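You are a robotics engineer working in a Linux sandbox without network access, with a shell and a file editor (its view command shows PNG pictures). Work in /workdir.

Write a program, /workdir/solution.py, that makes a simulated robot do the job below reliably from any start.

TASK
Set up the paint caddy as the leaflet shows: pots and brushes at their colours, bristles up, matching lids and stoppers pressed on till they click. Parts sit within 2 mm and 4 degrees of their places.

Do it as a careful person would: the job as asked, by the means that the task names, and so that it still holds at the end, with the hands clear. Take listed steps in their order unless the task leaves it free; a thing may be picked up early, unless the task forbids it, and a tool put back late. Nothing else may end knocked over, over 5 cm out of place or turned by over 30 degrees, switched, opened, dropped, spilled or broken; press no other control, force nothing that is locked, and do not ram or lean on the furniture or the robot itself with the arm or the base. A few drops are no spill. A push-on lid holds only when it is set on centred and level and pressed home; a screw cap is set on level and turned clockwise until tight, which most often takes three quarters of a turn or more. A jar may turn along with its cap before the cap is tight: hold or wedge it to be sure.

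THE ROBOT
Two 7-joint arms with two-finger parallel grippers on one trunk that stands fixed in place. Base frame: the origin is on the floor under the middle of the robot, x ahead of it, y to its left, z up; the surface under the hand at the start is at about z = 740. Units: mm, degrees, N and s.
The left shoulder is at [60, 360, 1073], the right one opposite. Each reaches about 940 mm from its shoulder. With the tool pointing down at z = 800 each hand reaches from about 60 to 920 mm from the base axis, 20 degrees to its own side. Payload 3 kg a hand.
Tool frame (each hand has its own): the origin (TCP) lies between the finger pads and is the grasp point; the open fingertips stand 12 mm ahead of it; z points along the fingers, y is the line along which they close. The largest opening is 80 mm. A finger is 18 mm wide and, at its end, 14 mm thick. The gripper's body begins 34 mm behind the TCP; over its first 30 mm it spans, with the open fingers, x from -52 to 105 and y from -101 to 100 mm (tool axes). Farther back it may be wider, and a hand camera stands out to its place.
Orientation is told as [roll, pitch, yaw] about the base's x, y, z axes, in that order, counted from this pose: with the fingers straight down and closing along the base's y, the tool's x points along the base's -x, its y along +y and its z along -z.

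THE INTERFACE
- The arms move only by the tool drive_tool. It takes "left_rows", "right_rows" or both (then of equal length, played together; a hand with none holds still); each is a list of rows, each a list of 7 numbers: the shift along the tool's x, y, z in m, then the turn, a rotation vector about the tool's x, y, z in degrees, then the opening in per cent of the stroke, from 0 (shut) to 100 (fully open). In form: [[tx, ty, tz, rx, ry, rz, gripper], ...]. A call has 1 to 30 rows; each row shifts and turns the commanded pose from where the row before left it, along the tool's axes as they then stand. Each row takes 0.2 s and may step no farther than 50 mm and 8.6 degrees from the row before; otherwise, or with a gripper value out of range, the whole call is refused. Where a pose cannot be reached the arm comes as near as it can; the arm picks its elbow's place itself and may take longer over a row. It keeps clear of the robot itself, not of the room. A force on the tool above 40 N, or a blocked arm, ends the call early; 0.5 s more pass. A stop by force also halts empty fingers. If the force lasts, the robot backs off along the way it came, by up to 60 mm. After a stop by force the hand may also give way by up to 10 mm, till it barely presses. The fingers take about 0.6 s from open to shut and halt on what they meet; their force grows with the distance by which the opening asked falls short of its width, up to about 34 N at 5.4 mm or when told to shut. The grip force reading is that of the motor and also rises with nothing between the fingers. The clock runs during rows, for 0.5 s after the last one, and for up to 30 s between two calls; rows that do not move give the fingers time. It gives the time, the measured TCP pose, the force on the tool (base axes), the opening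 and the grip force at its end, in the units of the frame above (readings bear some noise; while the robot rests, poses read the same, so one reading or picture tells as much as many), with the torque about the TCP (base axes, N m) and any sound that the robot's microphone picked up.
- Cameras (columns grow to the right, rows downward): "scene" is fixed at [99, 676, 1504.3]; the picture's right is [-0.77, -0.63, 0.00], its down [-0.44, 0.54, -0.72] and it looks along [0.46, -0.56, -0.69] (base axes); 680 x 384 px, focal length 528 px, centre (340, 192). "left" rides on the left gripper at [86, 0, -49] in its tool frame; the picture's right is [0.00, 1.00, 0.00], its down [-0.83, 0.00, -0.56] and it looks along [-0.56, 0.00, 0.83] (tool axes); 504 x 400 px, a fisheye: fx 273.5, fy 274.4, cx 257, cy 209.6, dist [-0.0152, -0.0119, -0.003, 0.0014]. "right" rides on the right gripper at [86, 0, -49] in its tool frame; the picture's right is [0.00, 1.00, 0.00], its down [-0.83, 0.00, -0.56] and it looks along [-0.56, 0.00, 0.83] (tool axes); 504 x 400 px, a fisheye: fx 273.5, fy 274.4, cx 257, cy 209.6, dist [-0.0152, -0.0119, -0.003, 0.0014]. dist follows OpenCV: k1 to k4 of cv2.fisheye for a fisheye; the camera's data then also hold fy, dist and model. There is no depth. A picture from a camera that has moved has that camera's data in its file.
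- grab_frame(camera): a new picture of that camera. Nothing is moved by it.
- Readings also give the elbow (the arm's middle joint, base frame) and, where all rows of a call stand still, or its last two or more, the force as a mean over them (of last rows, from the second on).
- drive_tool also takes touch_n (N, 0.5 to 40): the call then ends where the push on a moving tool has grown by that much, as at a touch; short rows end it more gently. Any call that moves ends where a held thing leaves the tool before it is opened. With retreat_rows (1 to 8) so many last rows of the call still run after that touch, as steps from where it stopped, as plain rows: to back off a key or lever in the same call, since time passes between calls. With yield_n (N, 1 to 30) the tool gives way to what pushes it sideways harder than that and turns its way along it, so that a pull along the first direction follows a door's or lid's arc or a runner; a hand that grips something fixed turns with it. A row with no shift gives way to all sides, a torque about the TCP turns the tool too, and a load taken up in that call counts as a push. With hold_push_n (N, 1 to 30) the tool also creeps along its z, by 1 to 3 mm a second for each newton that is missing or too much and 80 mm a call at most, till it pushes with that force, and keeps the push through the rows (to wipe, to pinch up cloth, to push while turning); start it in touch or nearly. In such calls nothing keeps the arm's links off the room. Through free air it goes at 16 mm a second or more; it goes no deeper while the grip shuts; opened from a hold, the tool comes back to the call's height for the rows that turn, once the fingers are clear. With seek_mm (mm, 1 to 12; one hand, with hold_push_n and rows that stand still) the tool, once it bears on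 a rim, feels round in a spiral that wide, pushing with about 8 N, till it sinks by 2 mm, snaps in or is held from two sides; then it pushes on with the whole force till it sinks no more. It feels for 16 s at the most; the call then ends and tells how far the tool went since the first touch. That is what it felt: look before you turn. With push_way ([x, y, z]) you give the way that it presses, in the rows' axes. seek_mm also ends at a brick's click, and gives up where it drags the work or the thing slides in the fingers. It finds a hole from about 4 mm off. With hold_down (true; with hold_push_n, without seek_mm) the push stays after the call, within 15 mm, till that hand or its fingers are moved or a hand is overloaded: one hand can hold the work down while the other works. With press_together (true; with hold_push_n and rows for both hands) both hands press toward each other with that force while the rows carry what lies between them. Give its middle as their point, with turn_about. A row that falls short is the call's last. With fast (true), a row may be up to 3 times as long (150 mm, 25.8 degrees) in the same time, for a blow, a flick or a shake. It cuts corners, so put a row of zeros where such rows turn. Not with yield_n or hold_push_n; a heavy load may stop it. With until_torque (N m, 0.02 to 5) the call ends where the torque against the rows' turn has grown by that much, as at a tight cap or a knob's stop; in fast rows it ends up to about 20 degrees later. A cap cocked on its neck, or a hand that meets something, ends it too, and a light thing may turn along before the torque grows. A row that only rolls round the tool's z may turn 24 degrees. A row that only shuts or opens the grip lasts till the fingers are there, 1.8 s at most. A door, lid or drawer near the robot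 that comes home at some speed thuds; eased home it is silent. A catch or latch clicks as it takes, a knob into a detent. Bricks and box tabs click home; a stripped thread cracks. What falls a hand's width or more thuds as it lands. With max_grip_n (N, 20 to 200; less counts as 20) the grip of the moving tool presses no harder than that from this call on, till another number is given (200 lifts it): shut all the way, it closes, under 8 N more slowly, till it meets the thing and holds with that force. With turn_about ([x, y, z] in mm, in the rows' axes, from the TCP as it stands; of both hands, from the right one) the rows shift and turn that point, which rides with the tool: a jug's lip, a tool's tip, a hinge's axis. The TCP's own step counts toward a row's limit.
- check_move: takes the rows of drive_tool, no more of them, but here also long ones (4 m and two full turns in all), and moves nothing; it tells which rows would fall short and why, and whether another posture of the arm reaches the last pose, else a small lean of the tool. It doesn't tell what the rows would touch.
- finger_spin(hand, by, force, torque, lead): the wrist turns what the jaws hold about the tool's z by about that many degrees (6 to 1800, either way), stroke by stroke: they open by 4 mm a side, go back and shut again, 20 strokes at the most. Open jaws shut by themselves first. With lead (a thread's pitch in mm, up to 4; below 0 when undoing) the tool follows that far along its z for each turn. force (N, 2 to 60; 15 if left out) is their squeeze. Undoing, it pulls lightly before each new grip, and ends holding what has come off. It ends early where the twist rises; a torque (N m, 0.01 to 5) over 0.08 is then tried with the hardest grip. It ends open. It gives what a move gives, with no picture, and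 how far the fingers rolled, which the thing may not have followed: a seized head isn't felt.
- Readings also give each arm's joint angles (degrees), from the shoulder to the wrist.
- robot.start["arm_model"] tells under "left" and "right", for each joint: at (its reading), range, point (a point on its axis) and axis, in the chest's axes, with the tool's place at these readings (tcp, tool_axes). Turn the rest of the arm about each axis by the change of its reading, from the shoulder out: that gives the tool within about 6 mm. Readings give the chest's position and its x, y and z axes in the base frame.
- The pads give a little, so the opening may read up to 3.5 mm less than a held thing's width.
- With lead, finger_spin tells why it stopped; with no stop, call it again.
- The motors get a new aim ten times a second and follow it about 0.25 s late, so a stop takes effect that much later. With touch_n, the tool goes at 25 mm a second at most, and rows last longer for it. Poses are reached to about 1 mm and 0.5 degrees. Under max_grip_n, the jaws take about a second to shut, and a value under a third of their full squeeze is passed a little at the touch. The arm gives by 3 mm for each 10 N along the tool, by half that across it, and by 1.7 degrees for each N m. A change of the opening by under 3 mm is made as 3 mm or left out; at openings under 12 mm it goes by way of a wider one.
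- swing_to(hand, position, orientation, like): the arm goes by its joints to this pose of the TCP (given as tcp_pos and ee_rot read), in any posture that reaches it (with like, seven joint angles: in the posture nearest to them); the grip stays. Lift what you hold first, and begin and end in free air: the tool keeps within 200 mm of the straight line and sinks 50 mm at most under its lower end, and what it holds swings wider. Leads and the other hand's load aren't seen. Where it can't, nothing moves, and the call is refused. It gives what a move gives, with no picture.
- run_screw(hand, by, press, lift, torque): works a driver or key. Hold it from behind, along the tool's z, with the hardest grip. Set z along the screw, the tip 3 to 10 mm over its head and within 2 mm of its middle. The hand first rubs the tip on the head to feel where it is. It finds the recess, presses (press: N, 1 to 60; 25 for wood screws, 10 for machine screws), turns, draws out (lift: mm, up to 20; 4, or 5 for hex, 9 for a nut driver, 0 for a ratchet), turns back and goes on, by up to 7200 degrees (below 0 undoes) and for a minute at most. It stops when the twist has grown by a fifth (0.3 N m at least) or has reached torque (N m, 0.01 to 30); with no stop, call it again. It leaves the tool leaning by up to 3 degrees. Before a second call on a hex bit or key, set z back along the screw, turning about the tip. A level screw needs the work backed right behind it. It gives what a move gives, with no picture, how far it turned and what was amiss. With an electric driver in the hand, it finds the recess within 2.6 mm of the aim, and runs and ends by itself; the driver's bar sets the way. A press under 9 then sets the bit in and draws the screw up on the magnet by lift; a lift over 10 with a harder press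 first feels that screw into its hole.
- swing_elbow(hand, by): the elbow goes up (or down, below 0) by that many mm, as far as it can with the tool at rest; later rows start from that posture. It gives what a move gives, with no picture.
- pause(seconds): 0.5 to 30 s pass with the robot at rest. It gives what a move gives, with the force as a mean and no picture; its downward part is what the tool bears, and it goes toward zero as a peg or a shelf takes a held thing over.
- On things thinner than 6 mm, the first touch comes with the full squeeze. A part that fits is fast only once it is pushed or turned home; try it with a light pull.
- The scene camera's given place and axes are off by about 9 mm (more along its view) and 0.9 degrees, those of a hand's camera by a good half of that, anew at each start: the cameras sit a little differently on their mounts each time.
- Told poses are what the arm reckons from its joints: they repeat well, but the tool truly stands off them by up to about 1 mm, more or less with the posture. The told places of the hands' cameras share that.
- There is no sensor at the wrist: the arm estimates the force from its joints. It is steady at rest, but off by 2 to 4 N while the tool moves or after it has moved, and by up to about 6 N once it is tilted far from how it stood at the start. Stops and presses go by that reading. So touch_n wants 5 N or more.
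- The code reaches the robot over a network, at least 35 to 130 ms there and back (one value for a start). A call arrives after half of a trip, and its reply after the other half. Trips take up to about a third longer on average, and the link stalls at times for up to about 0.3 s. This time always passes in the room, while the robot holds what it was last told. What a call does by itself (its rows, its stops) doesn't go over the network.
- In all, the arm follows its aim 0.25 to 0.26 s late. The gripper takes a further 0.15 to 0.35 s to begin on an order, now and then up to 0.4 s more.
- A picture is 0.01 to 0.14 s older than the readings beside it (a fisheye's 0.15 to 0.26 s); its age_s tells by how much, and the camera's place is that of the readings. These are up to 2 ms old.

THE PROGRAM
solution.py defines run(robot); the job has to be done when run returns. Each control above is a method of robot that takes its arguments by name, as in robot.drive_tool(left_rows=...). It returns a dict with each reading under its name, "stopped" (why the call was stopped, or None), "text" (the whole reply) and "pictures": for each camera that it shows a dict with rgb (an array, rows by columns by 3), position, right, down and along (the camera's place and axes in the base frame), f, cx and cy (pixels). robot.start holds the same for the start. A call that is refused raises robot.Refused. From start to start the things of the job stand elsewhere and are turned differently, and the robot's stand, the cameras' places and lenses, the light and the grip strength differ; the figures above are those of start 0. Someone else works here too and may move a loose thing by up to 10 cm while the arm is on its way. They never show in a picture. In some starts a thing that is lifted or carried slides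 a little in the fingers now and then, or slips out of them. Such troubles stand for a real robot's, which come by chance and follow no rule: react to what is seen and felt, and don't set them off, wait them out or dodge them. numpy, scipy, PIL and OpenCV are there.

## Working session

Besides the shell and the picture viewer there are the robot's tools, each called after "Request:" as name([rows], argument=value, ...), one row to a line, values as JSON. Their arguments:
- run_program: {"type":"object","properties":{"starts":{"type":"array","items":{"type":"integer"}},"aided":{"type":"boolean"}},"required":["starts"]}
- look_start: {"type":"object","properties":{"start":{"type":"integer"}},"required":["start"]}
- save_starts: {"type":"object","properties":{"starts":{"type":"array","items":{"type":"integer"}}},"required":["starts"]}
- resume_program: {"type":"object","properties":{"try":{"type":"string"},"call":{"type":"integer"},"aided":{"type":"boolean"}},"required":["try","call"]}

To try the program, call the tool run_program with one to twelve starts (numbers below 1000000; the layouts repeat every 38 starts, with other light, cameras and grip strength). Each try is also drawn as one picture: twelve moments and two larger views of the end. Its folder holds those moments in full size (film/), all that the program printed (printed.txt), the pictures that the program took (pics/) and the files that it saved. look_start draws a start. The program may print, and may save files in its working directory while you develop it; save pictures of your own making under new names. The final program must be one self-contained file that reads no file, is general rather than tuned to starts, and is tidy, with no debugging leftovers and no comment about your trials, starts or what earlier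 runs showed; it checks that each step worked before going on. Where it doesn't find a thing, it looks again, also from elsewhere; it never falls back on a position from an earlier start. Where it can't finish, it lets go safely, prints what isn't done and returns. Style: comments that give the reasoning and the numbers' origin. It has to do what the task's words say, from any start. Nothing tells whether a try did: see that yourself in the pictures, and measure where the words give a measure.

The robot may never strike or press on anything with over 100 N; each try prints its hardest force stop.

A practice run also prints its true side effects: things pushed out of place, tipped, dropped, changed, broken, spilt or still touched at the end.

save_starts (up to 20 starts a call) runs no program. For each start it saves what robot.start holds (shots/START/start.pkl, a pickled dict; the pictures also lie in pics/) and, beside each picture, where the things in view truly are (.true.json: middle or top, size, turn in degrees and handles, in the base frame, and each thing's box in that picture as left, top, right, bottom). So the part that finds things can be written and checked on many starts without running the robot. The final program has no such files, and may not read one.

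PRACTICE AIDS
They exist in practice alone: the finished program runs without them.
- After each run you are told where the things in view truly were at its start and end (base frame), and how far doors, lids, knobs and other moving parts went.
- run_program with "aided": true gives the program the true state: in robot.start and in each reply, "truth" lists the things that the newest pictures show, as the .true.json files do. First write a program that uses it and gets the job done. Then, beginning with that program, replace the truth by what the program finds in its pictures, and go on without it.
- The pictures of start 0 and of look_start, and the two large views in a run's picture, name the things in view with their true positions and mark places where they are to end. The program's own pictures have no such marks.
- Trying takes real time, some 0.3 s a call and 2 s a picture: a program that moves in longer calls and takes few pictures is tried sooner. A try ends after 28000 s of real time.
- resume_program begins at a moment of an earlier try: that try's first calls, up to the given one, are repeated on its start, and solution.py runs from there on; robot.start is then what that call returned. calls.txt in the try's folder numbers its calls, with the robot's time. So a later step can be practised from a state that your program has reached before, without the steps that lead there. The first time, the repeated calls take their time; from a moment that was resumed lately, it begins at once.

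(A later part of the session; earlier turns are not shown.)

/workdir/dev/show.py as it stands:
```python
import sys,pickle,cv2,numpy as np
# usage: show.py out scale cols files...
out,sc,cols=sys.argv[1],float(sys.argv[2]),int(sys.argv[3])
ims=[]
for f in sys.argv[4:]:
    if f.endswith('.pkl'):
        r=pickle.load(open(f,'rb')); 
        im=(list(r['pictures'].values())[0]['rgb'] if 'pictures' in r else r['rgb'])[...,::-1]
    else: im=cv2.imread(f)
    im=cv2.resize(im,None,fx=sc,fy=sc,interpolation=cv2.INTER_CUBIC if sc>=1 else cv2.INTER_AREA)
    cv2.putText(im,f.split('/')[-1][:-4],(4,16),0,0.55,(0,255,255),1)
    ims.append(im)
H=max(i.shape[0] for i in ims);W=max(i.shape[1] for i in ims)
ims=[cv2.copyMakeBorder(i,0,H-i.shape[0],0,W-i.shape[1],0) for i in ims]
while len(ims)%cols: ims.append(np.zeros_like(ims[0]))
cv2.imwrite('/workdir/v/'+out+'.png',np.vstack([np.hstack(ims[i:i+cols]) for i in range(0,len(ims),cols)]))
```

```bash
cd /workdir; cat > dev/base.py <<'E'
import numpy as np, cv2, pickle, time
from scipy.spatial.transform import Rotation as Rot
R0=np.diag([-1.,1,-1]); SIDE={'left':1,'right':-1}
def rpy(r,p,y): return Rot.from_euler('xyz',[r,p,y],degrees=True).as_matrix()@R0
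def rotv(v): return Rot.from_rotvec(v).as_matrix()
def split(h,R):
    z=R[:,2]; ax=np.cross([0,0,-1.],z); n=np.linalg.norm(ax)
    sw=ax/max(n,1e-9)*np.arctan2(n,-z[2])
    Y=rotv(-sw)@R@R0; yaw=np.arctan2(Y[1,0],Y[0,0]); mid=-SIDE[h]*np.radians(65)
    return np.r_[sw[:2],(yaw-mid+np.pi)%(2*np.pi)-np.pi+mid]
def join(a): return rotv([a[0],a[1],0])@rotv([0,0,a[2]])@R0
def lookat(target,dist,yaw,tilt):
    R=rpy(0,tilt,yaw)
    along=R@np.array([-.562,0,.827])
    cam=np.array(target)-along*dist
    return cam-R@np.array([86,0,-49]),R
class Bot:
    def __init__(s,robot):
        s.r=robot; s.last=robot.start; s.g={'left':100,'right':100}; s.n=0; s.log=[]
        s.cmd={h:s.pose(h) for h in SIDE}
    def pose(s,h):
        return np.array(s.last[h+'_tcp_pos'],float), rpy(*s.last[h+'_ee_rot'])
    def rows(s,h,p,R,step=40,ang=7.5):
        p0,Ra=s.cmd[h]; p=np.array(p,float); a0,a1=split(h,Ra),split(h,R)
        n=max(1,int(np.ceil(max(np.linalg.norm(p-p0)/step,np.degrees(np.linalg.norm(a1-a0))/ang))))
        out=[]; Rp=Ra
        for i in range(1,n+1):
            Ri=join(a0+(a1-a0)*i/n)
            out.append([*(Rp.T@(p-p0)/n/1000),*Rot.from_matrix(Rp.T@Ri).as_rotvec(degrees=True),s.g[h]]); Rp=Ri
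        return [[float(x) for x in r] for r in out]
    def drive(s,h,rows,**k):
        s.last=s.r.drive_tool(**{h+'_rows':rows},**k)
        s.log.append({a:b for a,b in s.last.items() if a not in('truth','pictures')}); pickle.dump(s.log,open('log.pk','wb'))
        p,R=s.cmd[h]
        for r in rows: p=p+R@np.array(r[:3])*1000; R=R@rotv(np.radians(r[3:6]))
        s.cmd[h]=s.pose(h) if s.last['stopped'] or 'hold_push_n' in k else (p,R)
        return s.last
    def move(s,h,p,R,step=40,g=None,must=True,**k):
        if g is not None: s.g[h]=g
        rows=s.rows(h,p,R,step)
        for i in range(0,len(rows),30): s.drive(h,rows[i:i+30],**k)
        q,Q=s.pose(h); e=np.degrees(Rot.from_matrix(Q@R.T).as_rotvec())
        print(h[0],np.round(p,1),'err',np.round(q-p,1),np.round(e,1),'F',s.last[h+'_force'],s.last['stopped'] or '',s.last['clock'],np.round(s.last[h+'_joint angles']).astype(int))
        extra=[l for l in s.last['text'].split('\n') if not l.startswith(('clock','left_','right_','chest')) and 'joints allow' not in l]
        if extra: print('   >>',extra)
        if must and (np.linalg.norm(q-p)>15 or np.linalg.norm(e)>8): raise RuntimeError('short')
    def grip(s,h,g,**k):
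        s.g[h]=g; s.drive(h,[[0,0,0,0,0,0,g]],**k)
        print(h,'grip',g,s.last[h+'_width'],s.last[h+'_gripper_force'],s.last['stopped'])
    def snap(s,h,name):
        r=s.r.grab_frame(camera=h)
        r['state']=s.log[-1]
        pickle.dump(r,open(f'{name}.pkl','wb'))
        return r
E
cat > dev/e2.py <<'E'
def run(robot):
    b=Bot(robot)
    b.move('left',[350,550,1050],rpy(0,0,0))
    C=[580,105,776]
    k=0
    for yaw,tilt,d in [(0,0,200),(0,25,200),(60,15,190),(120,0,200),(180,25,200),(-40,15,200),(0,25,130)]:
        b.move('right',*lookat(C,d,yaw,tilt)); b.snap('right',f'cr{k}'); k+=1
    for nm,T in [('lid',[655,-117,755]),('stop',[741,-85,758])]:
        for j,(yaw,tilt,d) in enumerate([(0,25,120),(0,0,140),(70,-15,170)]):
            b.move('right',*lookat(T,d,yaw,tilt)); b.snap('right',f'{nm}{j}')
    b.move('right',[600,-100,900],rpy(0,0,0))
    P=np.array([600,-100,900.])
    for d in [(0.5,0,0),(1,0,0),(1.5,0,0),(1,0,0),(0.5,0,0),(0,0,0),(0,0.5,0),(0,1,0),(0,0.5,0),(0,0,0),(0,0,-20),(0,0,-40),(0,0,-20),(0,0,-21),(0,0,-22)]:
        b.move('right',P+d,rpy(0,0,0))
    b.move('right',[350,-550,1050],rpy(0,0,0))
    k=0
    for yaw,tilt,d in [(0,0,200),(0,25,200),(-60,15,190),(-120,0,200),(-180,25,200),(60,15,200),(0,25,130)]:
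        b.move('left',*lookat(C,d,yaw,tilt)); b.snap('left',f'cl{k}'); k+=1
    for j,(yaw,tilt,d) in enumerate([(0,30,140),(0,0,170),(-60,-25,200)]):
        b.move('left',*lookat([525,342,785],d,yaw,tilt)); b.snap('left',f'pot{j}')
    for j,(yaw,tilt,d) in enumerate([(0,10,150),(-80,10,150)]):
        b.move('left',*lookat([739,105,764],d,yaw,tilt)); b.snap('left',f'br{j}')
    b.move('left',[520,170,980],rpy(0,0,0))
    b.move('right',*lookat([520,170,1030],330,90,-56))
    b.snap('right','h0')
    for j,y in enumerate([-45,-90,-135,-179,45,90]):
        b.move('left',[520,170,980],rpy(0,0,y)); b.snap('right',f'h{j+1}')
    b.grip('left',20); b.snap('right','h7'); b.snap('left','h7l')
    b.move('left',[520,30,1020],rpy(0,0,90)); b.snap('right','h8')
    b.move('left',[520,60,1020],rpy(0,0,0)); b.snap('right','h9')
E
cat dev/base.py dev/e2.py > solution.py
```

```text
(no output)
```

Request:
run_program(starts=[1])

```text
start 1: the program crashed; ended at 31 s after 22 calls; force stops 0; side effects: none; picture: runs/006_start1/film.png
truly, at the start (base frame, mm): paint caddy middle [580.0, 105.0, 761.0], turned -90.0 degrees; non-spill pot middle [655.0, 327.0, 775.0], turned -90.0 degrees; chubby brush middle [739.0, 128.0, 764.0], turned -90.0 degrees; non-spill pot middle [525.0, 342.0, 775.0], turned -123.0 degrees; chubby brush middle [739.0, 36.0, 764.0], turned -90.0 degrees; non-spill pot middle [720.0, 408.0, 775.0], turned -48.0 degrees; chubby brush middle [739.0, 82.0, 764.0], turned -90.0 degrees; non-spill pot middle [616.0, 429.0, 775.0], turned 115.0 degrees; chubby brush middle [739.0, 174.0, 764.0], turned -90.0 degrees; funnel lid middle [545.0, -223.0, 753.0], turned -115.0 degrees; pot stopper middle [741.0, -85.0, 758.0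], turned 85.0 degrees; funnel lid middle [708.0, -257.0, 753.0], turned -88.0 degrees; pot stopper middle [806.0, -19.0, 758.0], turned -29.0 degrees; funnel lid middle [539.0, -105.0, 753.0], turned 117.0 degrees; pot stopper middle [798.0, 266.0, 758.0], turned 53.0 degrees; funnel lid middle [655.0, -117.0, 753.0], turned 0.0 degrees
truly, at the end (base frame, mm): paint caddy middle [580.0, 105.0, 761.0], turned -90.0 degrees; non-spill pot middle [655.0, 327.0, 775.0], turned -90.0 degrees; chubby brush middle [739.0, 128.0, 764.0], turned -90.0 degrees; non-spill pot middle [525.0, 342.0, 775.0], turned -123.0 degrees; chubby brush middle [739.0, 36.0, 764.0], turned -90.0 degrees; non-spill pot middle [720.0, 408.0, 775.0], turned -48.0 degrees; chubby brush middle [739.0, 82.0, 764.0], turned -90.0 degrees; non-spill pot middle [616.0, 429.0, 775.0], turned 115.0 degrees; chubby brush middle [739.0, 174.0, 764.0], turned -90.0 degrees; funnel lid middle [545.0, -223.0, 753.0], turned -115.0 degrees; pot stopper middle [741.0, -85.0, 758.0], turned 85.0 degrees; funnel lid middle [708.0, -257.0, 753.0], turned -88.0 degrees; pot stopper middle [806.0, -19.0, 758.0], turned -29.0 degrees; funnel lid middle [539.0, -105.0, 753.0], turned 117.0 degrees; pot stopper middle [798.0, 266.0, 758.0], turned 53.0 degrees; funnel lid middle [655.0, -117.0, 753.0], turned 0.0 degrees
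l [ 350  550 1050] err [-1.3 -1.  -0.8] [-0.2 -0.2 -0. ] F [-1.7, 1.4, 1.6]  2.4 [-14 -37 -19 155 -13  61 -23]
r [553.6 105.  892.4] err [-0.4  0.7  0.4] [-0.2  0.   0. ] F [0.0, 0.1, -0.9]  5.0 [ 32  35  14  96 -10  50  50]
r [605.3 105.  892.7] err [-1.2  0.7  1.1] [ 0.3 -0.2  0.2] F [-0.9, 0.9, -1.7]  6.4 [28 60 17 52  1 89 39]
r [584.  111.9 885.8] err [-0.6  0.1  0.5] [0.1 0.2 0.3] F [-1.1, -0.8, 0.0]  8.9 [ 30  51  20  68 -20  78  -8]
r [593.2  82.1 892.4] err [-0.8  0.8  0.6] [ 0.2 -0.1 -0. ] F [-1.0, 0.6, -0.4]  11.3 [ 13  42  32  92 -26  54 -66]
r [554.7 105.  892.7] err [ 0.1 -0.1  0.4] [-0.3 -0.   0.1] F [-1.0, -0.5, -1.6]  13.8 [ 17  34  31 107 -60  39 -92]
r [583.5 102.  895.3] err [-0.5  0.5  0.9] [0.1 0.1 0.1] F [1.1, -0.9, -1.3]  20.4 [27 40 14 88  7 57 74]
r [616.5 105.  823.6] err [-0.4  0.6  0.6] [-0.1 -0.1  0.3] F [-0.9, 0.3, 0.7]  22.3 [28 70 18 42 -2 88 38]
r [ 693.1 -117.   792.7] err [-0.7 -0.1  0.4] [-0.   0.   0.2] F [0.4, -0.3, -1.6]  24.1 [11 60 13 64 -3 80 21]
r [ 662.3 -117.   821.8] err [-0.1  0.7  0.4] [0.  0.1 0. ] F [-1.4, -1.0, -2.1]  25.7 [ 11  38  12 104 -11  40  29]
r [ 643.7 -147.9  841. ] err [-0.5  0.3  0.7] [ 0.  -0.2  0. ] F [0.2, -1.2, -1.0]  28.4 [-17  35  35 118 -16  24 -45]
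r [779.1 -85.  795.7] err [-27.  -12.    9.2] [ 7.6 -6.1 12.2] F [-1.2, 0.6, -0.7]  31.1 [14 78 16 30 -7 90  7]
   >> ['right hand out of reach, approached as far as the arm can: row 10 (row 10: the arm is stretched; short by 14.0 mm and 7.0 degrees)']
Traceback (most recent call last):
  File "solution.py", line 64, in run
    b.move('right',*lookat(T,d,yaw,tilt)); b.snap('right',f'{nm}{j}')
    ~~~~~~^^^^^^^^^^^^^^^^^^^^^^^^^^^^^^^
  File "solution.py", line 46, in move
    if must and (np.linalg.norm(q-p)>15 or np.linalg.norm(e)>8): raise RuntimeError('short')
                                                                 ^^^^^^^^^^^^^^^^^^^^^^^^^^^
RuntimeError: short
```

```bash
cd /workdir; D=$(ls -d runs/*_start1 | tail -1); echo $D; cut -c1-150 $D/printed.txt;  python3 dev/show.py a 1.0 3 $D/h[0-35-9].pkl
```

```text
runs/006_start1
l [ 350  550 1050] err [-1.3 -1.  -0.8] [-0.2 -0.2 -0. ] F [-1.7, 1.4, 1.6]  2.4 [-14 -37 -19 155 -13  61 -23]
r [553.6 105.  892.4] err [-0.4  0.7  0.4] [-0.2  0.   0. ] F [0.0, 0.1, -0.9]  5.0 [ 32  35  14  96 -10  50  50]
r [605.3 105.  892.7] err [-1.2  0.7  1.1] [ 0.3 -0.2  0.2] F [-0.9, 0.9, -1.7]  6.4 [28 60 17 52  1 89 39]
r [584.  111.9 885.8] err [-0.6  0.1  0.5] [0.1 0.2 0.3] F [-1.1, -0.8, 0.0]  8.9 [ 30  51  20  68 -20  78  -8]
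r [593.2  82.1 892.4] err [-0.8  0.8  0.6] [ 0.2 -0.1 -0. ] F [-1.0, 0.6, -0.4]  11.3 [ 13  42  32  92 -26  54 -66]
r [554.7 105.  892.7] err [ 0.1 -0.1  0.4] [-0.3 -0.   0.1] F [-1.0, -0.5, -1.6]  13.8 [ 17  34  31 107 -60  39 -92]
r [583.5 102.  895.3] err [-0.5  0.5  0.9] [0.1 0.1 0.1] F [1.1, -0.9, -1.3]  20.4 [27 40 14 88  7 57 74]
r [616.5 105.  823.6] err [-0.4  0.6  0.6] [-0.1 -0.1  0.3] F [-0.9, 0.3, 0.7]  22.3 [28 70 18 42 -2 88 38]
r [ 693.1 -117.   792.7] err [-0.7 -0.1  0.4] [-0.   0.   0.2] F [0.4, -0.3, -1.6]  24.1 [11 60 13 64 -3 80 21]
r [ 662.3 -117.   821.8] err [-0.1  0.7  0.4] [0.  0.1 0. ] F [-1.4, -1.0, -2.1]  25.7 [ 11  38  12 104 -11  40  29]
r [ 643.7 -147.9  841. ] err [-0.5  0.3  0.7] [ 0.  -0.2  0. ] F [0.2, -1.2, -1.0]  28.4 [-17  35  35 118 -16  24 -45]
r [779.1 -85.  795.7] err [-27.  -12.    9.2] [ 7.6 -6.1 12.2] F [-1.2, 0.6, -0.7]  31.1 [14 78 16 30 -7 90  7]
   >> ['right hand out of reach, approached as far as the arm can: row 10 (row 10: the arm is stretched; short by 14.0 mm and 7.0 degrees)']
Traceback (most recent call last):
  File "solution.py", line 64, in run
    b.move('right',*lookat(T,d,yaw,tilt)); b.snap('right',f'{nm}{j}')
    ~~~~~~^^^^^^^^^^^^^^^^^^^^^^^^^^^^^^^
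  File "solution.py", line 46, in move
    if must and (np.linalg.norm(q-p)>15 or np.linalg.norm(e)>8): raise RuntimeError('short')
                                                                 ^^^^^^^^^^^^^^^^^^^^^^^^^^^
RuntimeError: shortTraceback (most recent call last):
  File "/workdir/dev/show.py", line 7, in <module>
    r=pickle.load(open(f,'rb'));
                  ~~~~^^^^^^^^
FileNotFoundError: [Errno 2] No such file or directory: 'runs/006_start1/h[0-35-9].pkl'
```

View /workdir/v/a.png

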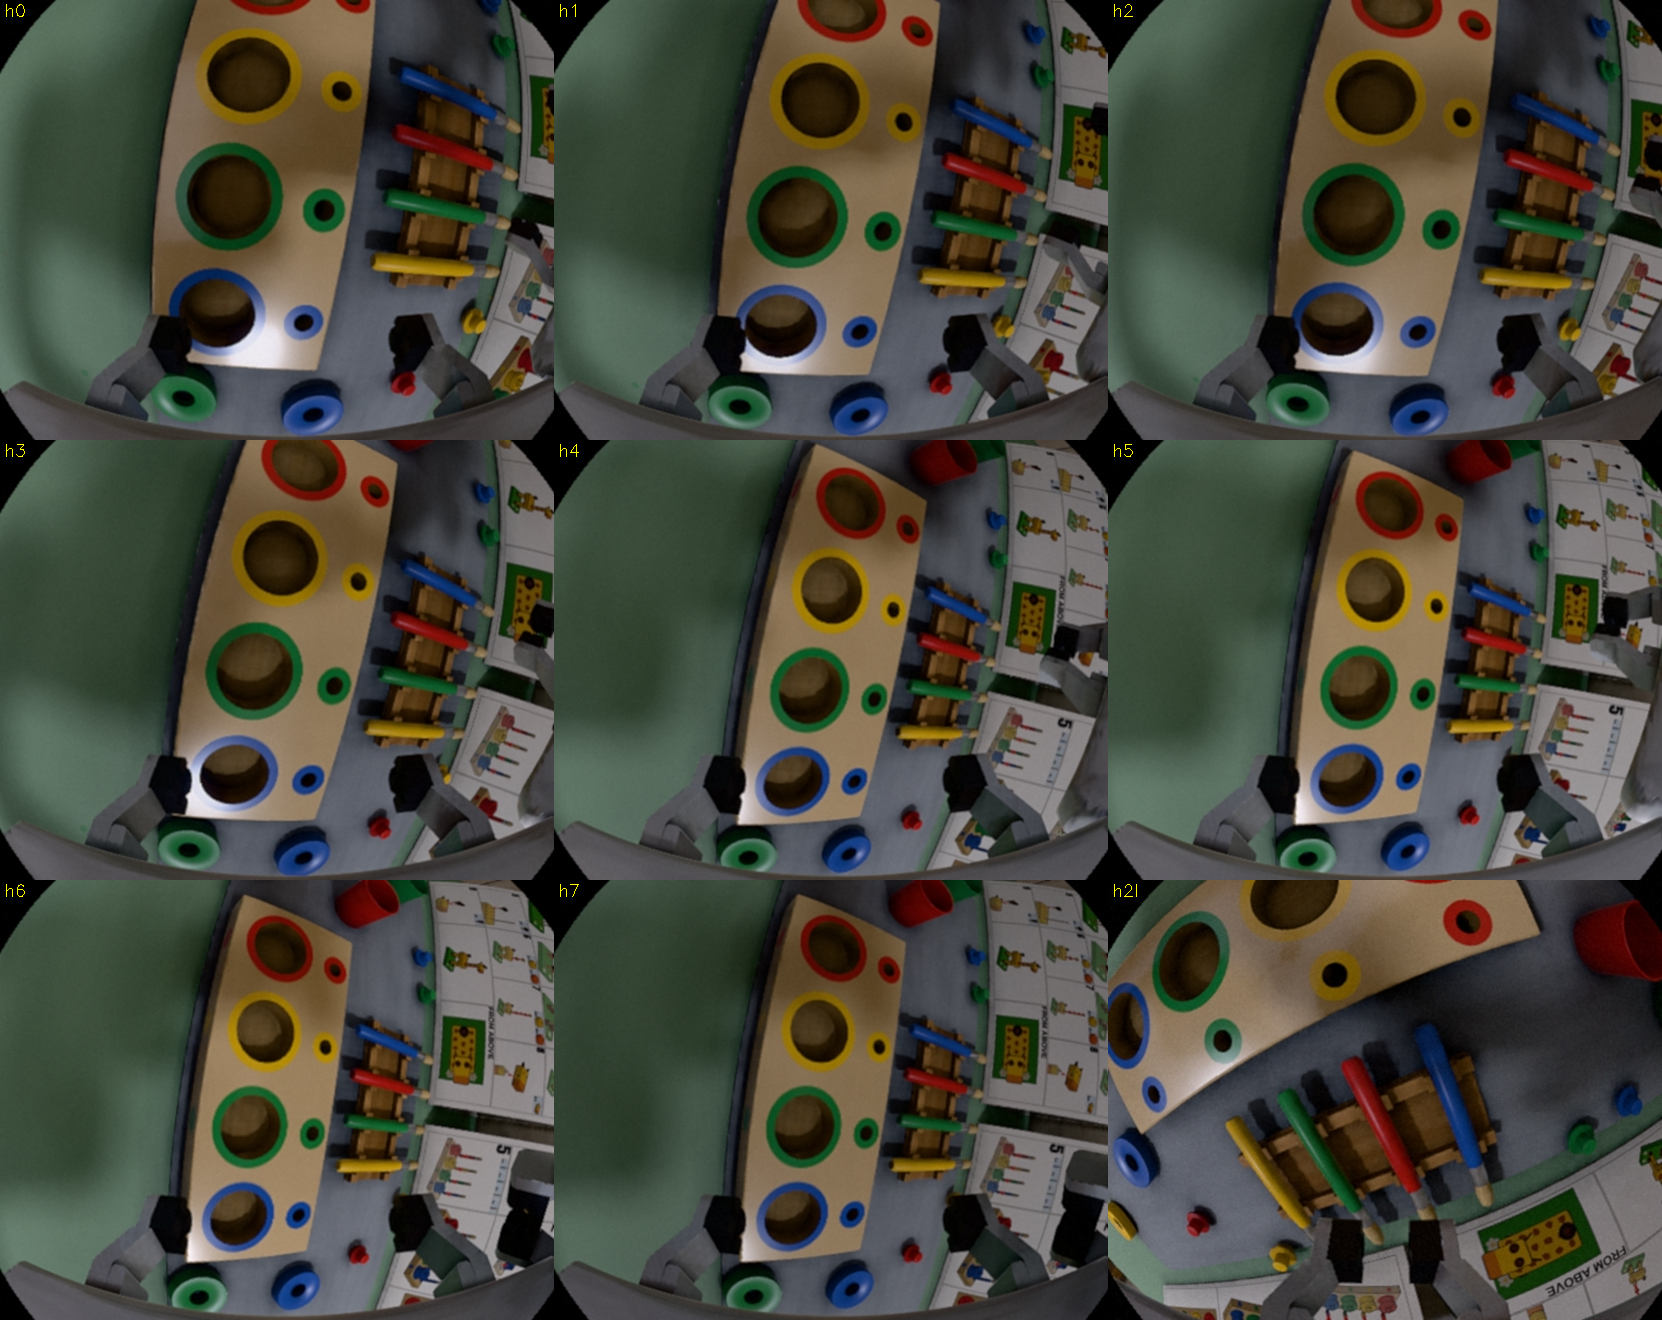

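```bash
cd /workdir; sed -i 's/\[(0,25,120),(0,0,140),(70,-15,170)\]/[(0,25 if nm=="lid" else 5,120),(0,-10,150),(70,-15,170)]/' dev/e2.py; cat dev/base.py dev/e2.py > solution.py
```

```text
(no output)
```

Request:
run_program(starts=[1], aided=true)

```text
start 1: the program ran to its end; ended at 119 s after 91 calls; force stops 0; side effects: none; picture: runs/007_start1/film.png
truly, at the start (base frame, mm): paint caddy middle [580.0, 105.0, 761.0], turned -90.0 degrees; non-spill pot middle [655.0, 327.0, 775.0], turned -90.0 degrees; chubby brush middle [739.0, 128.0, 764.0], turned -90.0 degrees; non-spill pot middle [525.0, 342.0, 775.0], turned -123.0 degrees; chubby brush middle [739.0, 36.0, 764.0], turned -90.0 degrees; non-spill pot middle [720.0, 408.0, 775.0], turned -48.0 degrees; chubby brush middle [739.0, 82.0, 764.0], turned -90.0 degrees; non-spill pot middle [616.0, 429.0, 775.0], turned 115.0 degrees; chubby brush middle [739.0, 174.0, 764.0], turned -90.0 degrees; funnel lid middle [545.0, -223.0, 753.0], turned -115.0 degrees; pot stopper middle [741.0, -85.0, 758.0], turned 85.0 degrees; funnel lid middle [708.0, -257.0, 753.0], turned -88.0 degrees; pot stopper middle [806.0, -19.0, 758.0], turned -29.0 degrees; funnel lid middle [539.0, -105.0, 753.0], turned 117.0 degrees; pot stopper middle [798.0, 266.0, 758.0], turned 53.0 degrees; funnel lid middle [655.0, -117.0, 753.0], turned 0.0 degrees
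truly, at the end (base frame, mm): paint caddy middle [580.0, 105.0, 761.0], turned -90.0 degrees; non-spill pot middle [655.0, 327.0, 775.0], turned -90.0 degrees; chubby brush middle [739.0, 128.0, 764.0], turned -90.0 degrees; non-spill pot middle [525.0, 342.0, 775.0], turned -123.0 degrees; chubby brush middle [739.0, 36.0, 764.0], turned -90.0 degrees; non-spill pot middle [720.0, 408.0, 775.0], turned -48.0 degrees; chubby brush middle [739.0, 82.0, 764.0], turned -90.0 degrees; non-spill pot middle [616.0, 429.0, 775.0], turned 115.0 degrees; chubby brush middle [739.0, 174.0, 764.0], turned -90.0 degrees; funnel lid middle [545.0, -223.0, 753.0], turned -115.0 degrees; pot stopper middle [741.0, -85.0, 758.0], turned 85.0 degrees; funnel lid middle [708.0, -257.0, 753.0], turned -88.0 degrees; pot stopper middle [806.0, -19.0, 758.0], turned -29.0 degrees; funnel lid middle [539.0, -105.0, 753.0], turned 117.0 degrees; pot stopper middle [798.0, 266.0, 758.0], turned 53.0 degrees; funnel lid middle [655.0, -117.0, 753.0], turned 0.0 degrees
 [553.6 105.  892.4] err [-0.2 -0.3  0.1] [0.  0.1 0. ] F [-2.0, 1.3, 1.7]  56.5 [ 15  17  12 126  -6  38  31]
l [605.3 105.  892.7] err [0.4 0.3 0. ] [-0.1 -0.   0.1] F [-1.8, 0.8, 2.5]  58.1 [11 35 13 93  2 75 23]
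l [584.   98.1 885.8] err [0.  0.2 0.6] [-0.1 -0.  -0.1] F [-0.3, 0.1, 2.9]  60.6 [ 12  28  18 108 -19  60 -20]
l [593.2 127.9 892.4] err [0.  0.4 0.1] [ 0.1  0.1 -0.2] F [-1.2, 0.0, 1.6]  63.2 [ -6  23  30 120 -17  41 -85]
l [554.7 105.  892.7] err [-0.6  0.3  0.3] [ 0.4 -0.1 -0.1] F [-2.5, 0.8, 0.5]  65.6 [  1  15  23 134 -64  17 -99]
l [582.3 109.  895.3] err [0.1 0.4 0.1] [ 0.4  0.  -0.1] F [-0.9, 0.2, 2.5]  73.5 [ 13  21  10 119  16  44  70]
l [616.5 105.  823.6] err [0.7 0.4 0.4] [ 0.2 -0.  -0.3] F [-2.6, 0.7, 0.9]  75.9 [10 44 14 90 -1 70 23]
l [564.7 342.  839.2] err [-0.   1.   0.6] [0.1 0.  0.1] F [-2.2, -0.9, 1.2]  78.2 [ -7  29   9 112  -4  69   5]
l [515.5 342.  876.6] err [-0.2  0.6  0.2] [ 0.  -0.2  0.2] F [-0.7, -0.8, 1.5]  79.8 [ -8   5  10 146  -2  29   4]
l [488.4 405.3 879.3] err [-0.5  0.9 -0. ] [-0.1 -0.3  0.1] F [-0.5, 2.1, 2.0]  82.3 [ -20    1   12  152   55   29 -118]
l [753.7 105.  837.6] err [-0.9  0.6 -0.3] [ 0.  -0.1  0.1] F [-0.9, -1.4, 0.9]  85.3 [21 57 -3 62  6 70 17]
l [741.6  90.5 837.6] err [-1.   0.6  0.1] [ 0.  -0.2  0.1] F [-0.6, 0.2, 1.4]  88.2 [ 20  52   5  72 -14  62 -49]
l [520 170 980] err [-0.8  0.9  0.5] [-0.1 -0.1  0.2] F [-1.8, 0.2, 2.1]  91.2 [ 24  -2  -1 135   0  46  23]
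r [ 520.   -71.2 1072.8] err [-1.9  0.8  0.6] [-0.1 -0.   0.1] F [1.1, -0.5, -3.2]  94.8 [  31   -6  -10  134   70   54 -116]
l [520 170 980] err [-0.4  0.5  0.2] [-0.   0.1  0. ] F [-2.3, 0.7, 1.1]  96.8 [ 24  -2  -2 135   0  47 -23]
l [520 170 980] err [-0.5  0.4  0.1] [ 0.1  0.1 -0.2] F [-1.7, 3.1, 1.3]  98.8 [ 24  -2  -2 135   0  47 -68]
l [520 170 980] err [-0.7  0.1  0.3] [ 0.2  0.1 -0.1] F [-0.1, 1.0, 2.5]  100.8 [  24   -2   -2  135    0   47 -112]
l [520 170 980] err [-0.6  0.2  0.3] [ 0.1 -0.1  0.1] F [-3.0, -0.6, 1.5]  102.7 [  25   -2   -2  135    0   46 -156]
l [520 170 980] err [-0.4  0.5  0.1] [0.  0.  0.2] F [-1.2, 1.7, 3.1]  109.4 [ 20  -2   3 135   0  47  68]
l [520 170 980] err [-0.5  0.1  0.1] [0.2 0.  0.5] F [-1.5, 0.5, 3.1]  111.2 [ 19  -2   4 135   0  47 113]
left grip 20 15.6 0.0 None
l [ 520   30 1020] err [-0.7  0.2 -0.2] [0.2 0.  0.3] F [-1.0, 0.6, 2.4]  115.5 [ 88  10 -54 118  10  56 119]
l [ 520   60 1020] err [-0.7  0.3  0.1] [-0.1 -0.1 -0. ] F [-1.9, -0.6, 1.0]  118.6 [ 77   4 -45 122   4  54  30]
```

```bash
cd /workdir; D=$(ls -d runs/*_start1 | tail -1); echo $D; cut -c1-150 $D/printed.txt | tail -n +12;  python3 dev/show.py a 1.0 3 $D/h[0-35-9].pkl
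```

```text
runs/007_start1
r [763.9 -85.  806.4] err [-0.3  0.8  1. ] [-0.   0.2  0.1] F [0.4, -0.1, -1.1]  31.5 [ 14  62  12  61 -10  63  25]
r [729.6 -85.  832.2] err [0.1 0.3 0.9] [0.  0.1 0. ] F [0.8, -0.9, -0.3]  32.8 [ 16  44   8  92 -16  36  33]
r [ 729.7 -115.9  844. ] err [-0.7  0.7  0.9] [-0.2  0.1  0.2] F [1.2, 0.3, -1.8]  35.4 [-11  48  34  95 -20  36 -43]
r [ 600 -100  900] err [0.2 0.1 0.9] [ 0.1 -0.2 -0.1] F [-0.5, -0.2, -2.1]  38.1 [  7  23  20 116 -11  42  33]
r [ 600.5 -100.   900. ] err [-0.3  0.1  0.9] [ 0.1 -0.2  0.1] F [-0.4, 0.4, -2.6]  38.9 [  7  23  20 116 -11  43  33]
r [ 601. -100.  900.] err [-0.7  0.1  0.9] [ 0.1 -0.2  0.1] F [-0.4, 0.2, -2.6]  39.6 [  7  23  20 116 -11  43  33]
r [ 601.5 -100.   900. ] err [-0.3  0.6  0.8] [ 0.1 -0.1  0.1] F [-0.7, 0.4, -1.6]  40.4 [  7  23  20 116 -11  43  33]
r [ 601. -100.  900.] err [-0.8  0.2  0.9] [ 0.1 -0.2  0.1] F [-0.9, -1.5, -1.1]  41.2 [  7  23  20 116 -11  43  33]
r [ 600.5 -100.   900. ] err [-0.2  0.2  0.9] [ 0.1 -0.2  0.1] F [-0.9, -1.5, -1.0]  41.9 [  7  23  20 116 -11  43  33]
r [ 600. -100.  900.] err [0.3 0.2 0.9] [ 0.1 -0.2  0.1] F [-1.1, -1.6, -1.0]  42.7 [  7  23  20 116 -11  43  33]
r [600.  -99.5 900. ] err [-0.2  0.7  0.9] [ 0.1 -0.1  0.1] F [-0.5, -0.8, -0.1]  43.5 [  7  23  20 116 -11  43  33]
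r [600. -99. 900.] err [-0.2  0.2  0.9] [ 0.1 -0.2  0.1] F [-0.4, -1.0, -0.1]  44.3 [  7  23  20 116 -11  43  33]
r [600.  -99.5 900. ] err [-0.2  0.7  0.9] [ 0.1 -0.2  0.1] F [-0.4, -0.9, -0.1]  45.0 [  7  23  20 116 -11  43  33]
r [ 600. -100.  900.] err [0.3 0.1 0.9] [ 0.1 -0.2  0.1] F [-1.5, -0.2, -0.6]  45.8 [  7  23  20 116 -11  43  33]
r [ 600. -100.  880.] err [0.  0.2 0.5] [ 0.1 -0.1  0.1] F [-0.6, -0.3, -1.0]  46.6 [  7  25  19 116 -12  40  34]
r [ 600. -100.  860.] err [0.2 0.2 0.7] [ 0.1 -0.2  0.1] F [-0.5, -0.4, 0.4]  47.4 [  8  27  18 116 -13  38  34]
r [ 600. -100.  880.] err [0.  0.2 0.8] [-0.1  0.1  0.1] F [1.8, -0.2, -0.5]  48.2 [  8  25  19 116 -12  41  34]
r [ 600. -100.  879.] err [0.2 0.4 0.6] [-0.1  0.1  0.2] F [0.6, 0.5, -1.1]  49.0 [  8  25  19 116 -12  41  34]
r [ 600. -100.  878.] err [-0.1  0.4  0.8] [-0.1  0.1  0.2] F [0.0, -0.2, -1.0]  49.8 [  8  25  19 116 -12  41  34]
r [ 350 -550 1050] err [0.2 0.3 0.9] [ 0.1 -0.1  0.2] F [0.5, 0.4, -1.2]  53.2 [-24 -36  -9 155  -6  60 -29]
l [553.6 105.  892.4] err [-0.2 -0.3  0.1] [0.  0.1 0. ] F [-2.0, 1.3, 1.7]  56.5 [ 15  17  12 126  -6  38  31]
l [605.3 105.  892.7] err [0.4 0.3 0. ] [-0.1 -0.   0.1] F [-1.8, 0.8, 2.5]  58.1 [11 35 13 93  2 75 23]
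l [584.   98.1 885.8] err [0.  0.2 0.6] [-0.1 -0.  -0.1] F [-0.3, 0.1, 2.9]  60.6 [ 12  28  18 108 -19  60 -20]
l [593.2 127.9 892.4] err [0.  0.4 0.1] [ 0.1  0.1 -0.2] F [-1.2, 0.0, 1.6]  63.2 [ -6  23  30 120 -17  41 -85]
l [554.7 105.  892.7] err [-0.6  0.3  0.3] [ 0.4 -0.1 -0.1] F [-2.5, 0.8, 0.5]  65.6 [  1  15  23 134 -64  17 -99]
l [582.3 109.  895.3] err [0.1 0.4 0.1] [ 0.4  0.  -0.1] F [-0.9, 0.2, 2.5]  73.5 [ 13  21  10 119  16  44  70]
l [616.5 105.  823.6] err [0.7 0.4 0.4] [ 0.2 -0.  -0.3] F [-2.6, 0.7, 0.9]  75.9 [10 44 14 90 -1 70 23]
l [564.7 342.  839.2] err [-0.   1.   0.6] [0.1 0.  0.1] F [-2.2, -0.9, 1.2]  78.2 [ -7  29   9 112  -4  69   5]
l [515.5 342.  876.6] err [-0.2  0.6  0.2] [ 0.  -0.2  0.2] F [-0.7, -0.8, 1.5]  79.8 [ -8   5  10 146  -2  29   4]
l [488.4 405.3 879.3] err [-0.5  0.9 -0. ] [-0.1 -0.3  0.1] F [-0.5, 2.1, 2.0]  82.3 [ -20    1   12  152   55   29 -118]
l [753.7 105.  837.6] err [-0.9  0.6 -0.3] [ 0.  -0.1  0.1] F [-0.9, -1.4, 0.9]  85.3 [21 57 -3 62  6 70 17]
l [741.6  90.5 837.6] err [-1.   0.6  0.1] [ 0.  -0.2  0.1] F [-0.6, 0.2, 1.4]  88.2 [ 20  52   5  72 -14  62 -49]
l [520 170 980] err [-0.8  0.9  0.5] [-0.1 -0.1  0.2] F [-1.8, 0.2, 2.1]  91.2 [ 24  -2  -1 135   0  46  23]
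r [ 520.   -71.2 1072.8] err [-1.9  0.8  0.6] [-0.1 -0.   0.1] F [1.1, -0.5, -3.2]  94.8 [  31   -6  -10  134   70   54 -116]
l [520 170 980] err [-0.4  0.5  0.2] [-0.   0.1  0. ] F [-2.3, 0.7, 1.1]  96.8 [ 24  -2  -2 135   0  47 -23]
l [520 170 980] err [-0.5  0.4  0.1] [ 0.1  0.1 -0.2] F [-1.7, 3.1, 1.3]  98.8 [ 24  -2  -2 135   0  47 -68]
l [520 170 980] err [-0.7  0.1  0.3] [ 0.2  0.1 -0.1] F [-0.1, 1.0, 2.5]  100.8 [  24   -2   -2  135    0   47 -112]
l [520 170 980] err [-0.6  0.2  0.3] [ 0.1 -0.1  0.1] F [-3.0, -0.6, 1.5]  102.7 [  25   -2   -2  135    0   46 -156]
l [520 170 980] err [-0.4  0.5  0.1] [0.  0.  0.2] F [-1.2, 1.7, 3.1]  109.4 [ 20  -2   3 135   0  47  68]
l [520 170 980] err [-0.5  0.1  0.1] [0.2 0.  0.5] F [-1.5, 0.5, 3.1]  111.2 [ 19  -2   4 135   0  47 113]
left grip 20 15.6 0.0 None
l [ 520   30 1020] err [-0.7  0.2 -0.2] [0.2 0.  0.3] F [-1.0, 0.6, 2.4]  115.5 [ 88  10 -54 118  10  56 119]
l [ 520   60 1020] err [-0.7  0.3  0.1] [-0.1 -0.1 -0. ] F [-1.9, -0.6, 1.0]  118.6 [ 77   4 -45 122   4  54  30]
```

View /workdir/v/a.png

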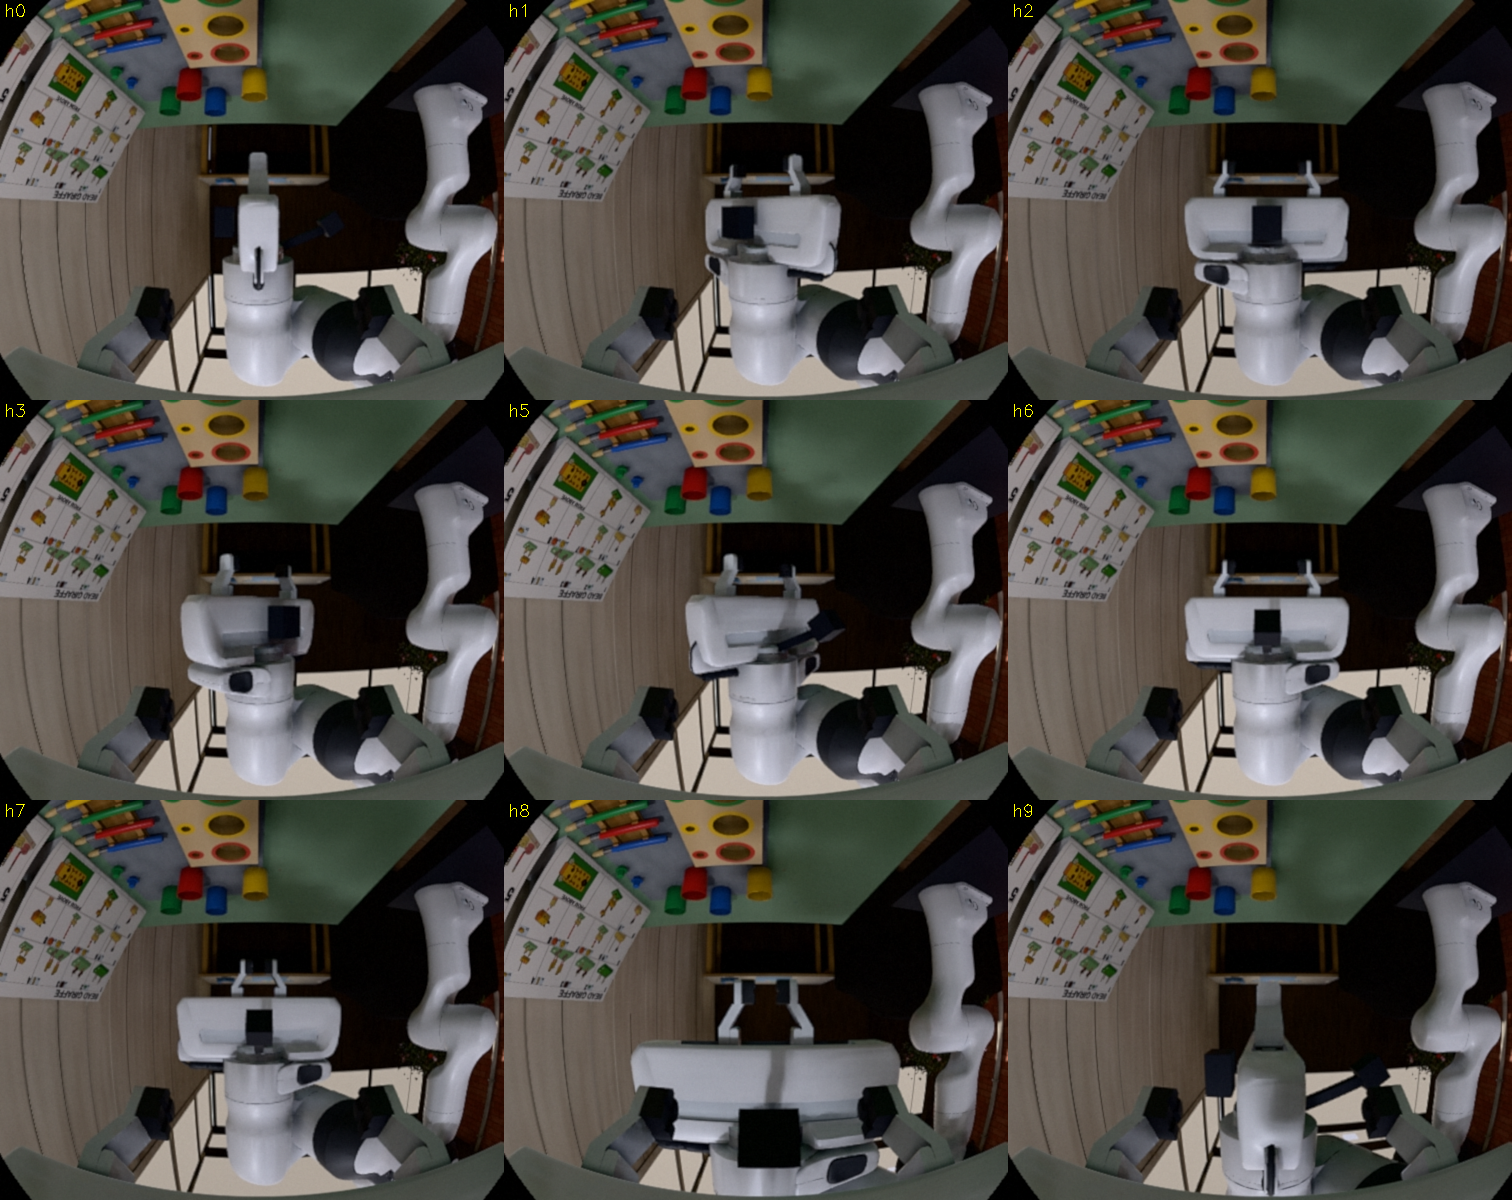

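```bash
cd /workdir; cat > dev/cam.py <<'E'
import numpy as np,cv2,pickle
from scipy.spatial.transform import Rotation as Rot
from scipy.ndimage import map_coordinates
from scipy.optimize import least_squares
R0=np.diag([-1.,1,-1])
def rpy(r,p,y): return Rot.from_euler('xyz',[r,p,y],degrees=True).as_matrix()@R0
def rotv(v): return Rot.from_rotvec(v).as_matrix()
class V:
    def __init__(s,f):
        r=pickle.load(open(f,'rb')); s.h,p=list(r['pictures'].items())[0]; s.p=p; s.rgb=p['rgb']
        s.o=np.array(p['position'],float); s.R=Rot.from_matrix(np.array([p['right'],p['down'],p['along']]).T).as_matrix()
        st=r.get('state'); s.st=st
        if st: s.tp=np.array(st[s.h+'_tcp_pos']); s.tR=rpy(*st[s.h+'_ee_rot'])
        s.m=np.zeros(9)
    def proj(s,X,m=None):
        m=s.m if m is None else m
        R=s.R@rotv(m[3:6]); c=(X-s.o-s.R@m[:3])@R
        r=np.hypot(c[...,0],c[...,1])+1e-9; t=np.arctan2(r,c[...,2]); k=s.p['dist']; t2=t*t
        d=t*(1+t2*(k[0]+m[8]+t2*(k[1]+t2*(k[2]+t2*k[3]))))/r*(1+m[6])
        return np.stack([s.p['f']*d*c[...,0]+s.p['cx']+m[7],s.p['fy']*d*c[...,1]+s.p['cy']+m[7]],-1)
    def rect(s,o,u,v,ur,vr,sc,grid=10):
        a=np.arange(ur[0],ur[1],1/sc); b=np.arange(vr[0],vr[1],1/sc)
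        X=np.array(o,float)+a[None,:,None]*np.array(u)+b[:,None,None]*np.array(v)
        uv=s.proj(X).astype('f4'); im=cv2.remap(s.rgb[...,::-1].copy(),uv[...,0],uv[...,1],cv2.INTER_CUBIC)
        im=(255*(im/255.)**0.7).astype('u1')
        if grid:
            ov=im.copy()
            for t in range(int(np.ceil(ur[0]/grid))*grid,int(ur[1]),grid):
                x=int(round((t-ur[0])*sc)); cv2.line(ov,(x,0),(x,9999),(255,255,0),1); cv2.putText(im,str(t),(x+1,10),0,.33,(0,255,255))
            for t in range(int(np.ceil(vr[0]/grid))*grid,int(vr[1]),grid):
                y=int(round((t-vr[0])*sc)); cv2.line(ov,(0,y),(9999,y),(255,255,0),1); cv2.putText(im,str(t),(0,y-1),0,.33,(0,255,255))
            im=cv2.addWeighted(im,.75,ov,.25,0)
        return im
E
cat > dev/t1.py <<'E'
from cam import *
D='/workdir/runs/007_start1/'
for n in ['cr0','cr3','cr4','cl0','cl3']:
    v=V(D+n+'.pkl'); print(np.round(v.tR.T@(v.o-v.tp),2),np.round(Rot.from_matrix(v.tR.T@v.R).as_rotvec(degrees=True),2),v.p['f'],v.p['fy'],v.p['cx'],v.p['cy'],v.p['dist'])
ims=[V(D+n+'.pkl').rect([580,105,776],[0,1,0],[1,0,0],(-170,170),(-70,70),3,20) for n in ['cr1','cr4']]
cv2.imwrite('/workdir/v/a.png',np.vstack(ims))
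E
python3 dev/t1.py
```

```text
[ 85.9    1.08 -49.  ] [-26.76 -26.72  87.03] 273.5 274.4 257.0 209.6 [-0.0152 -0.0119 -0.003   0.0014]
[ 85.61  -0.64 -48.9 ] [-26.81 -26.71  87.22] 273.5 274.4 257.0 209.6 [-0.0152 -0.0119 -0.003   0.0014]
[ 86.34  -1.5  -49.33] [-26.94 -26.75  87.03] 273.5 274.4 257.0 209.6 [-0.0152 -0.0119 -0.003   0.0014]
[ 85.79  -0.9  -49.85] [-26.81 -26.86  87.04] 273.5 274.4 257.0 209.6 [-0.0152 -0.0119 -0.003   0.0014]
[ 85.13   0.46 -49.8 ] [-26.9  -26.8   87.03] 273.5 274.4 257.0 209.6 [-0.0152 -0.0119 -0.003   0.0014]
```

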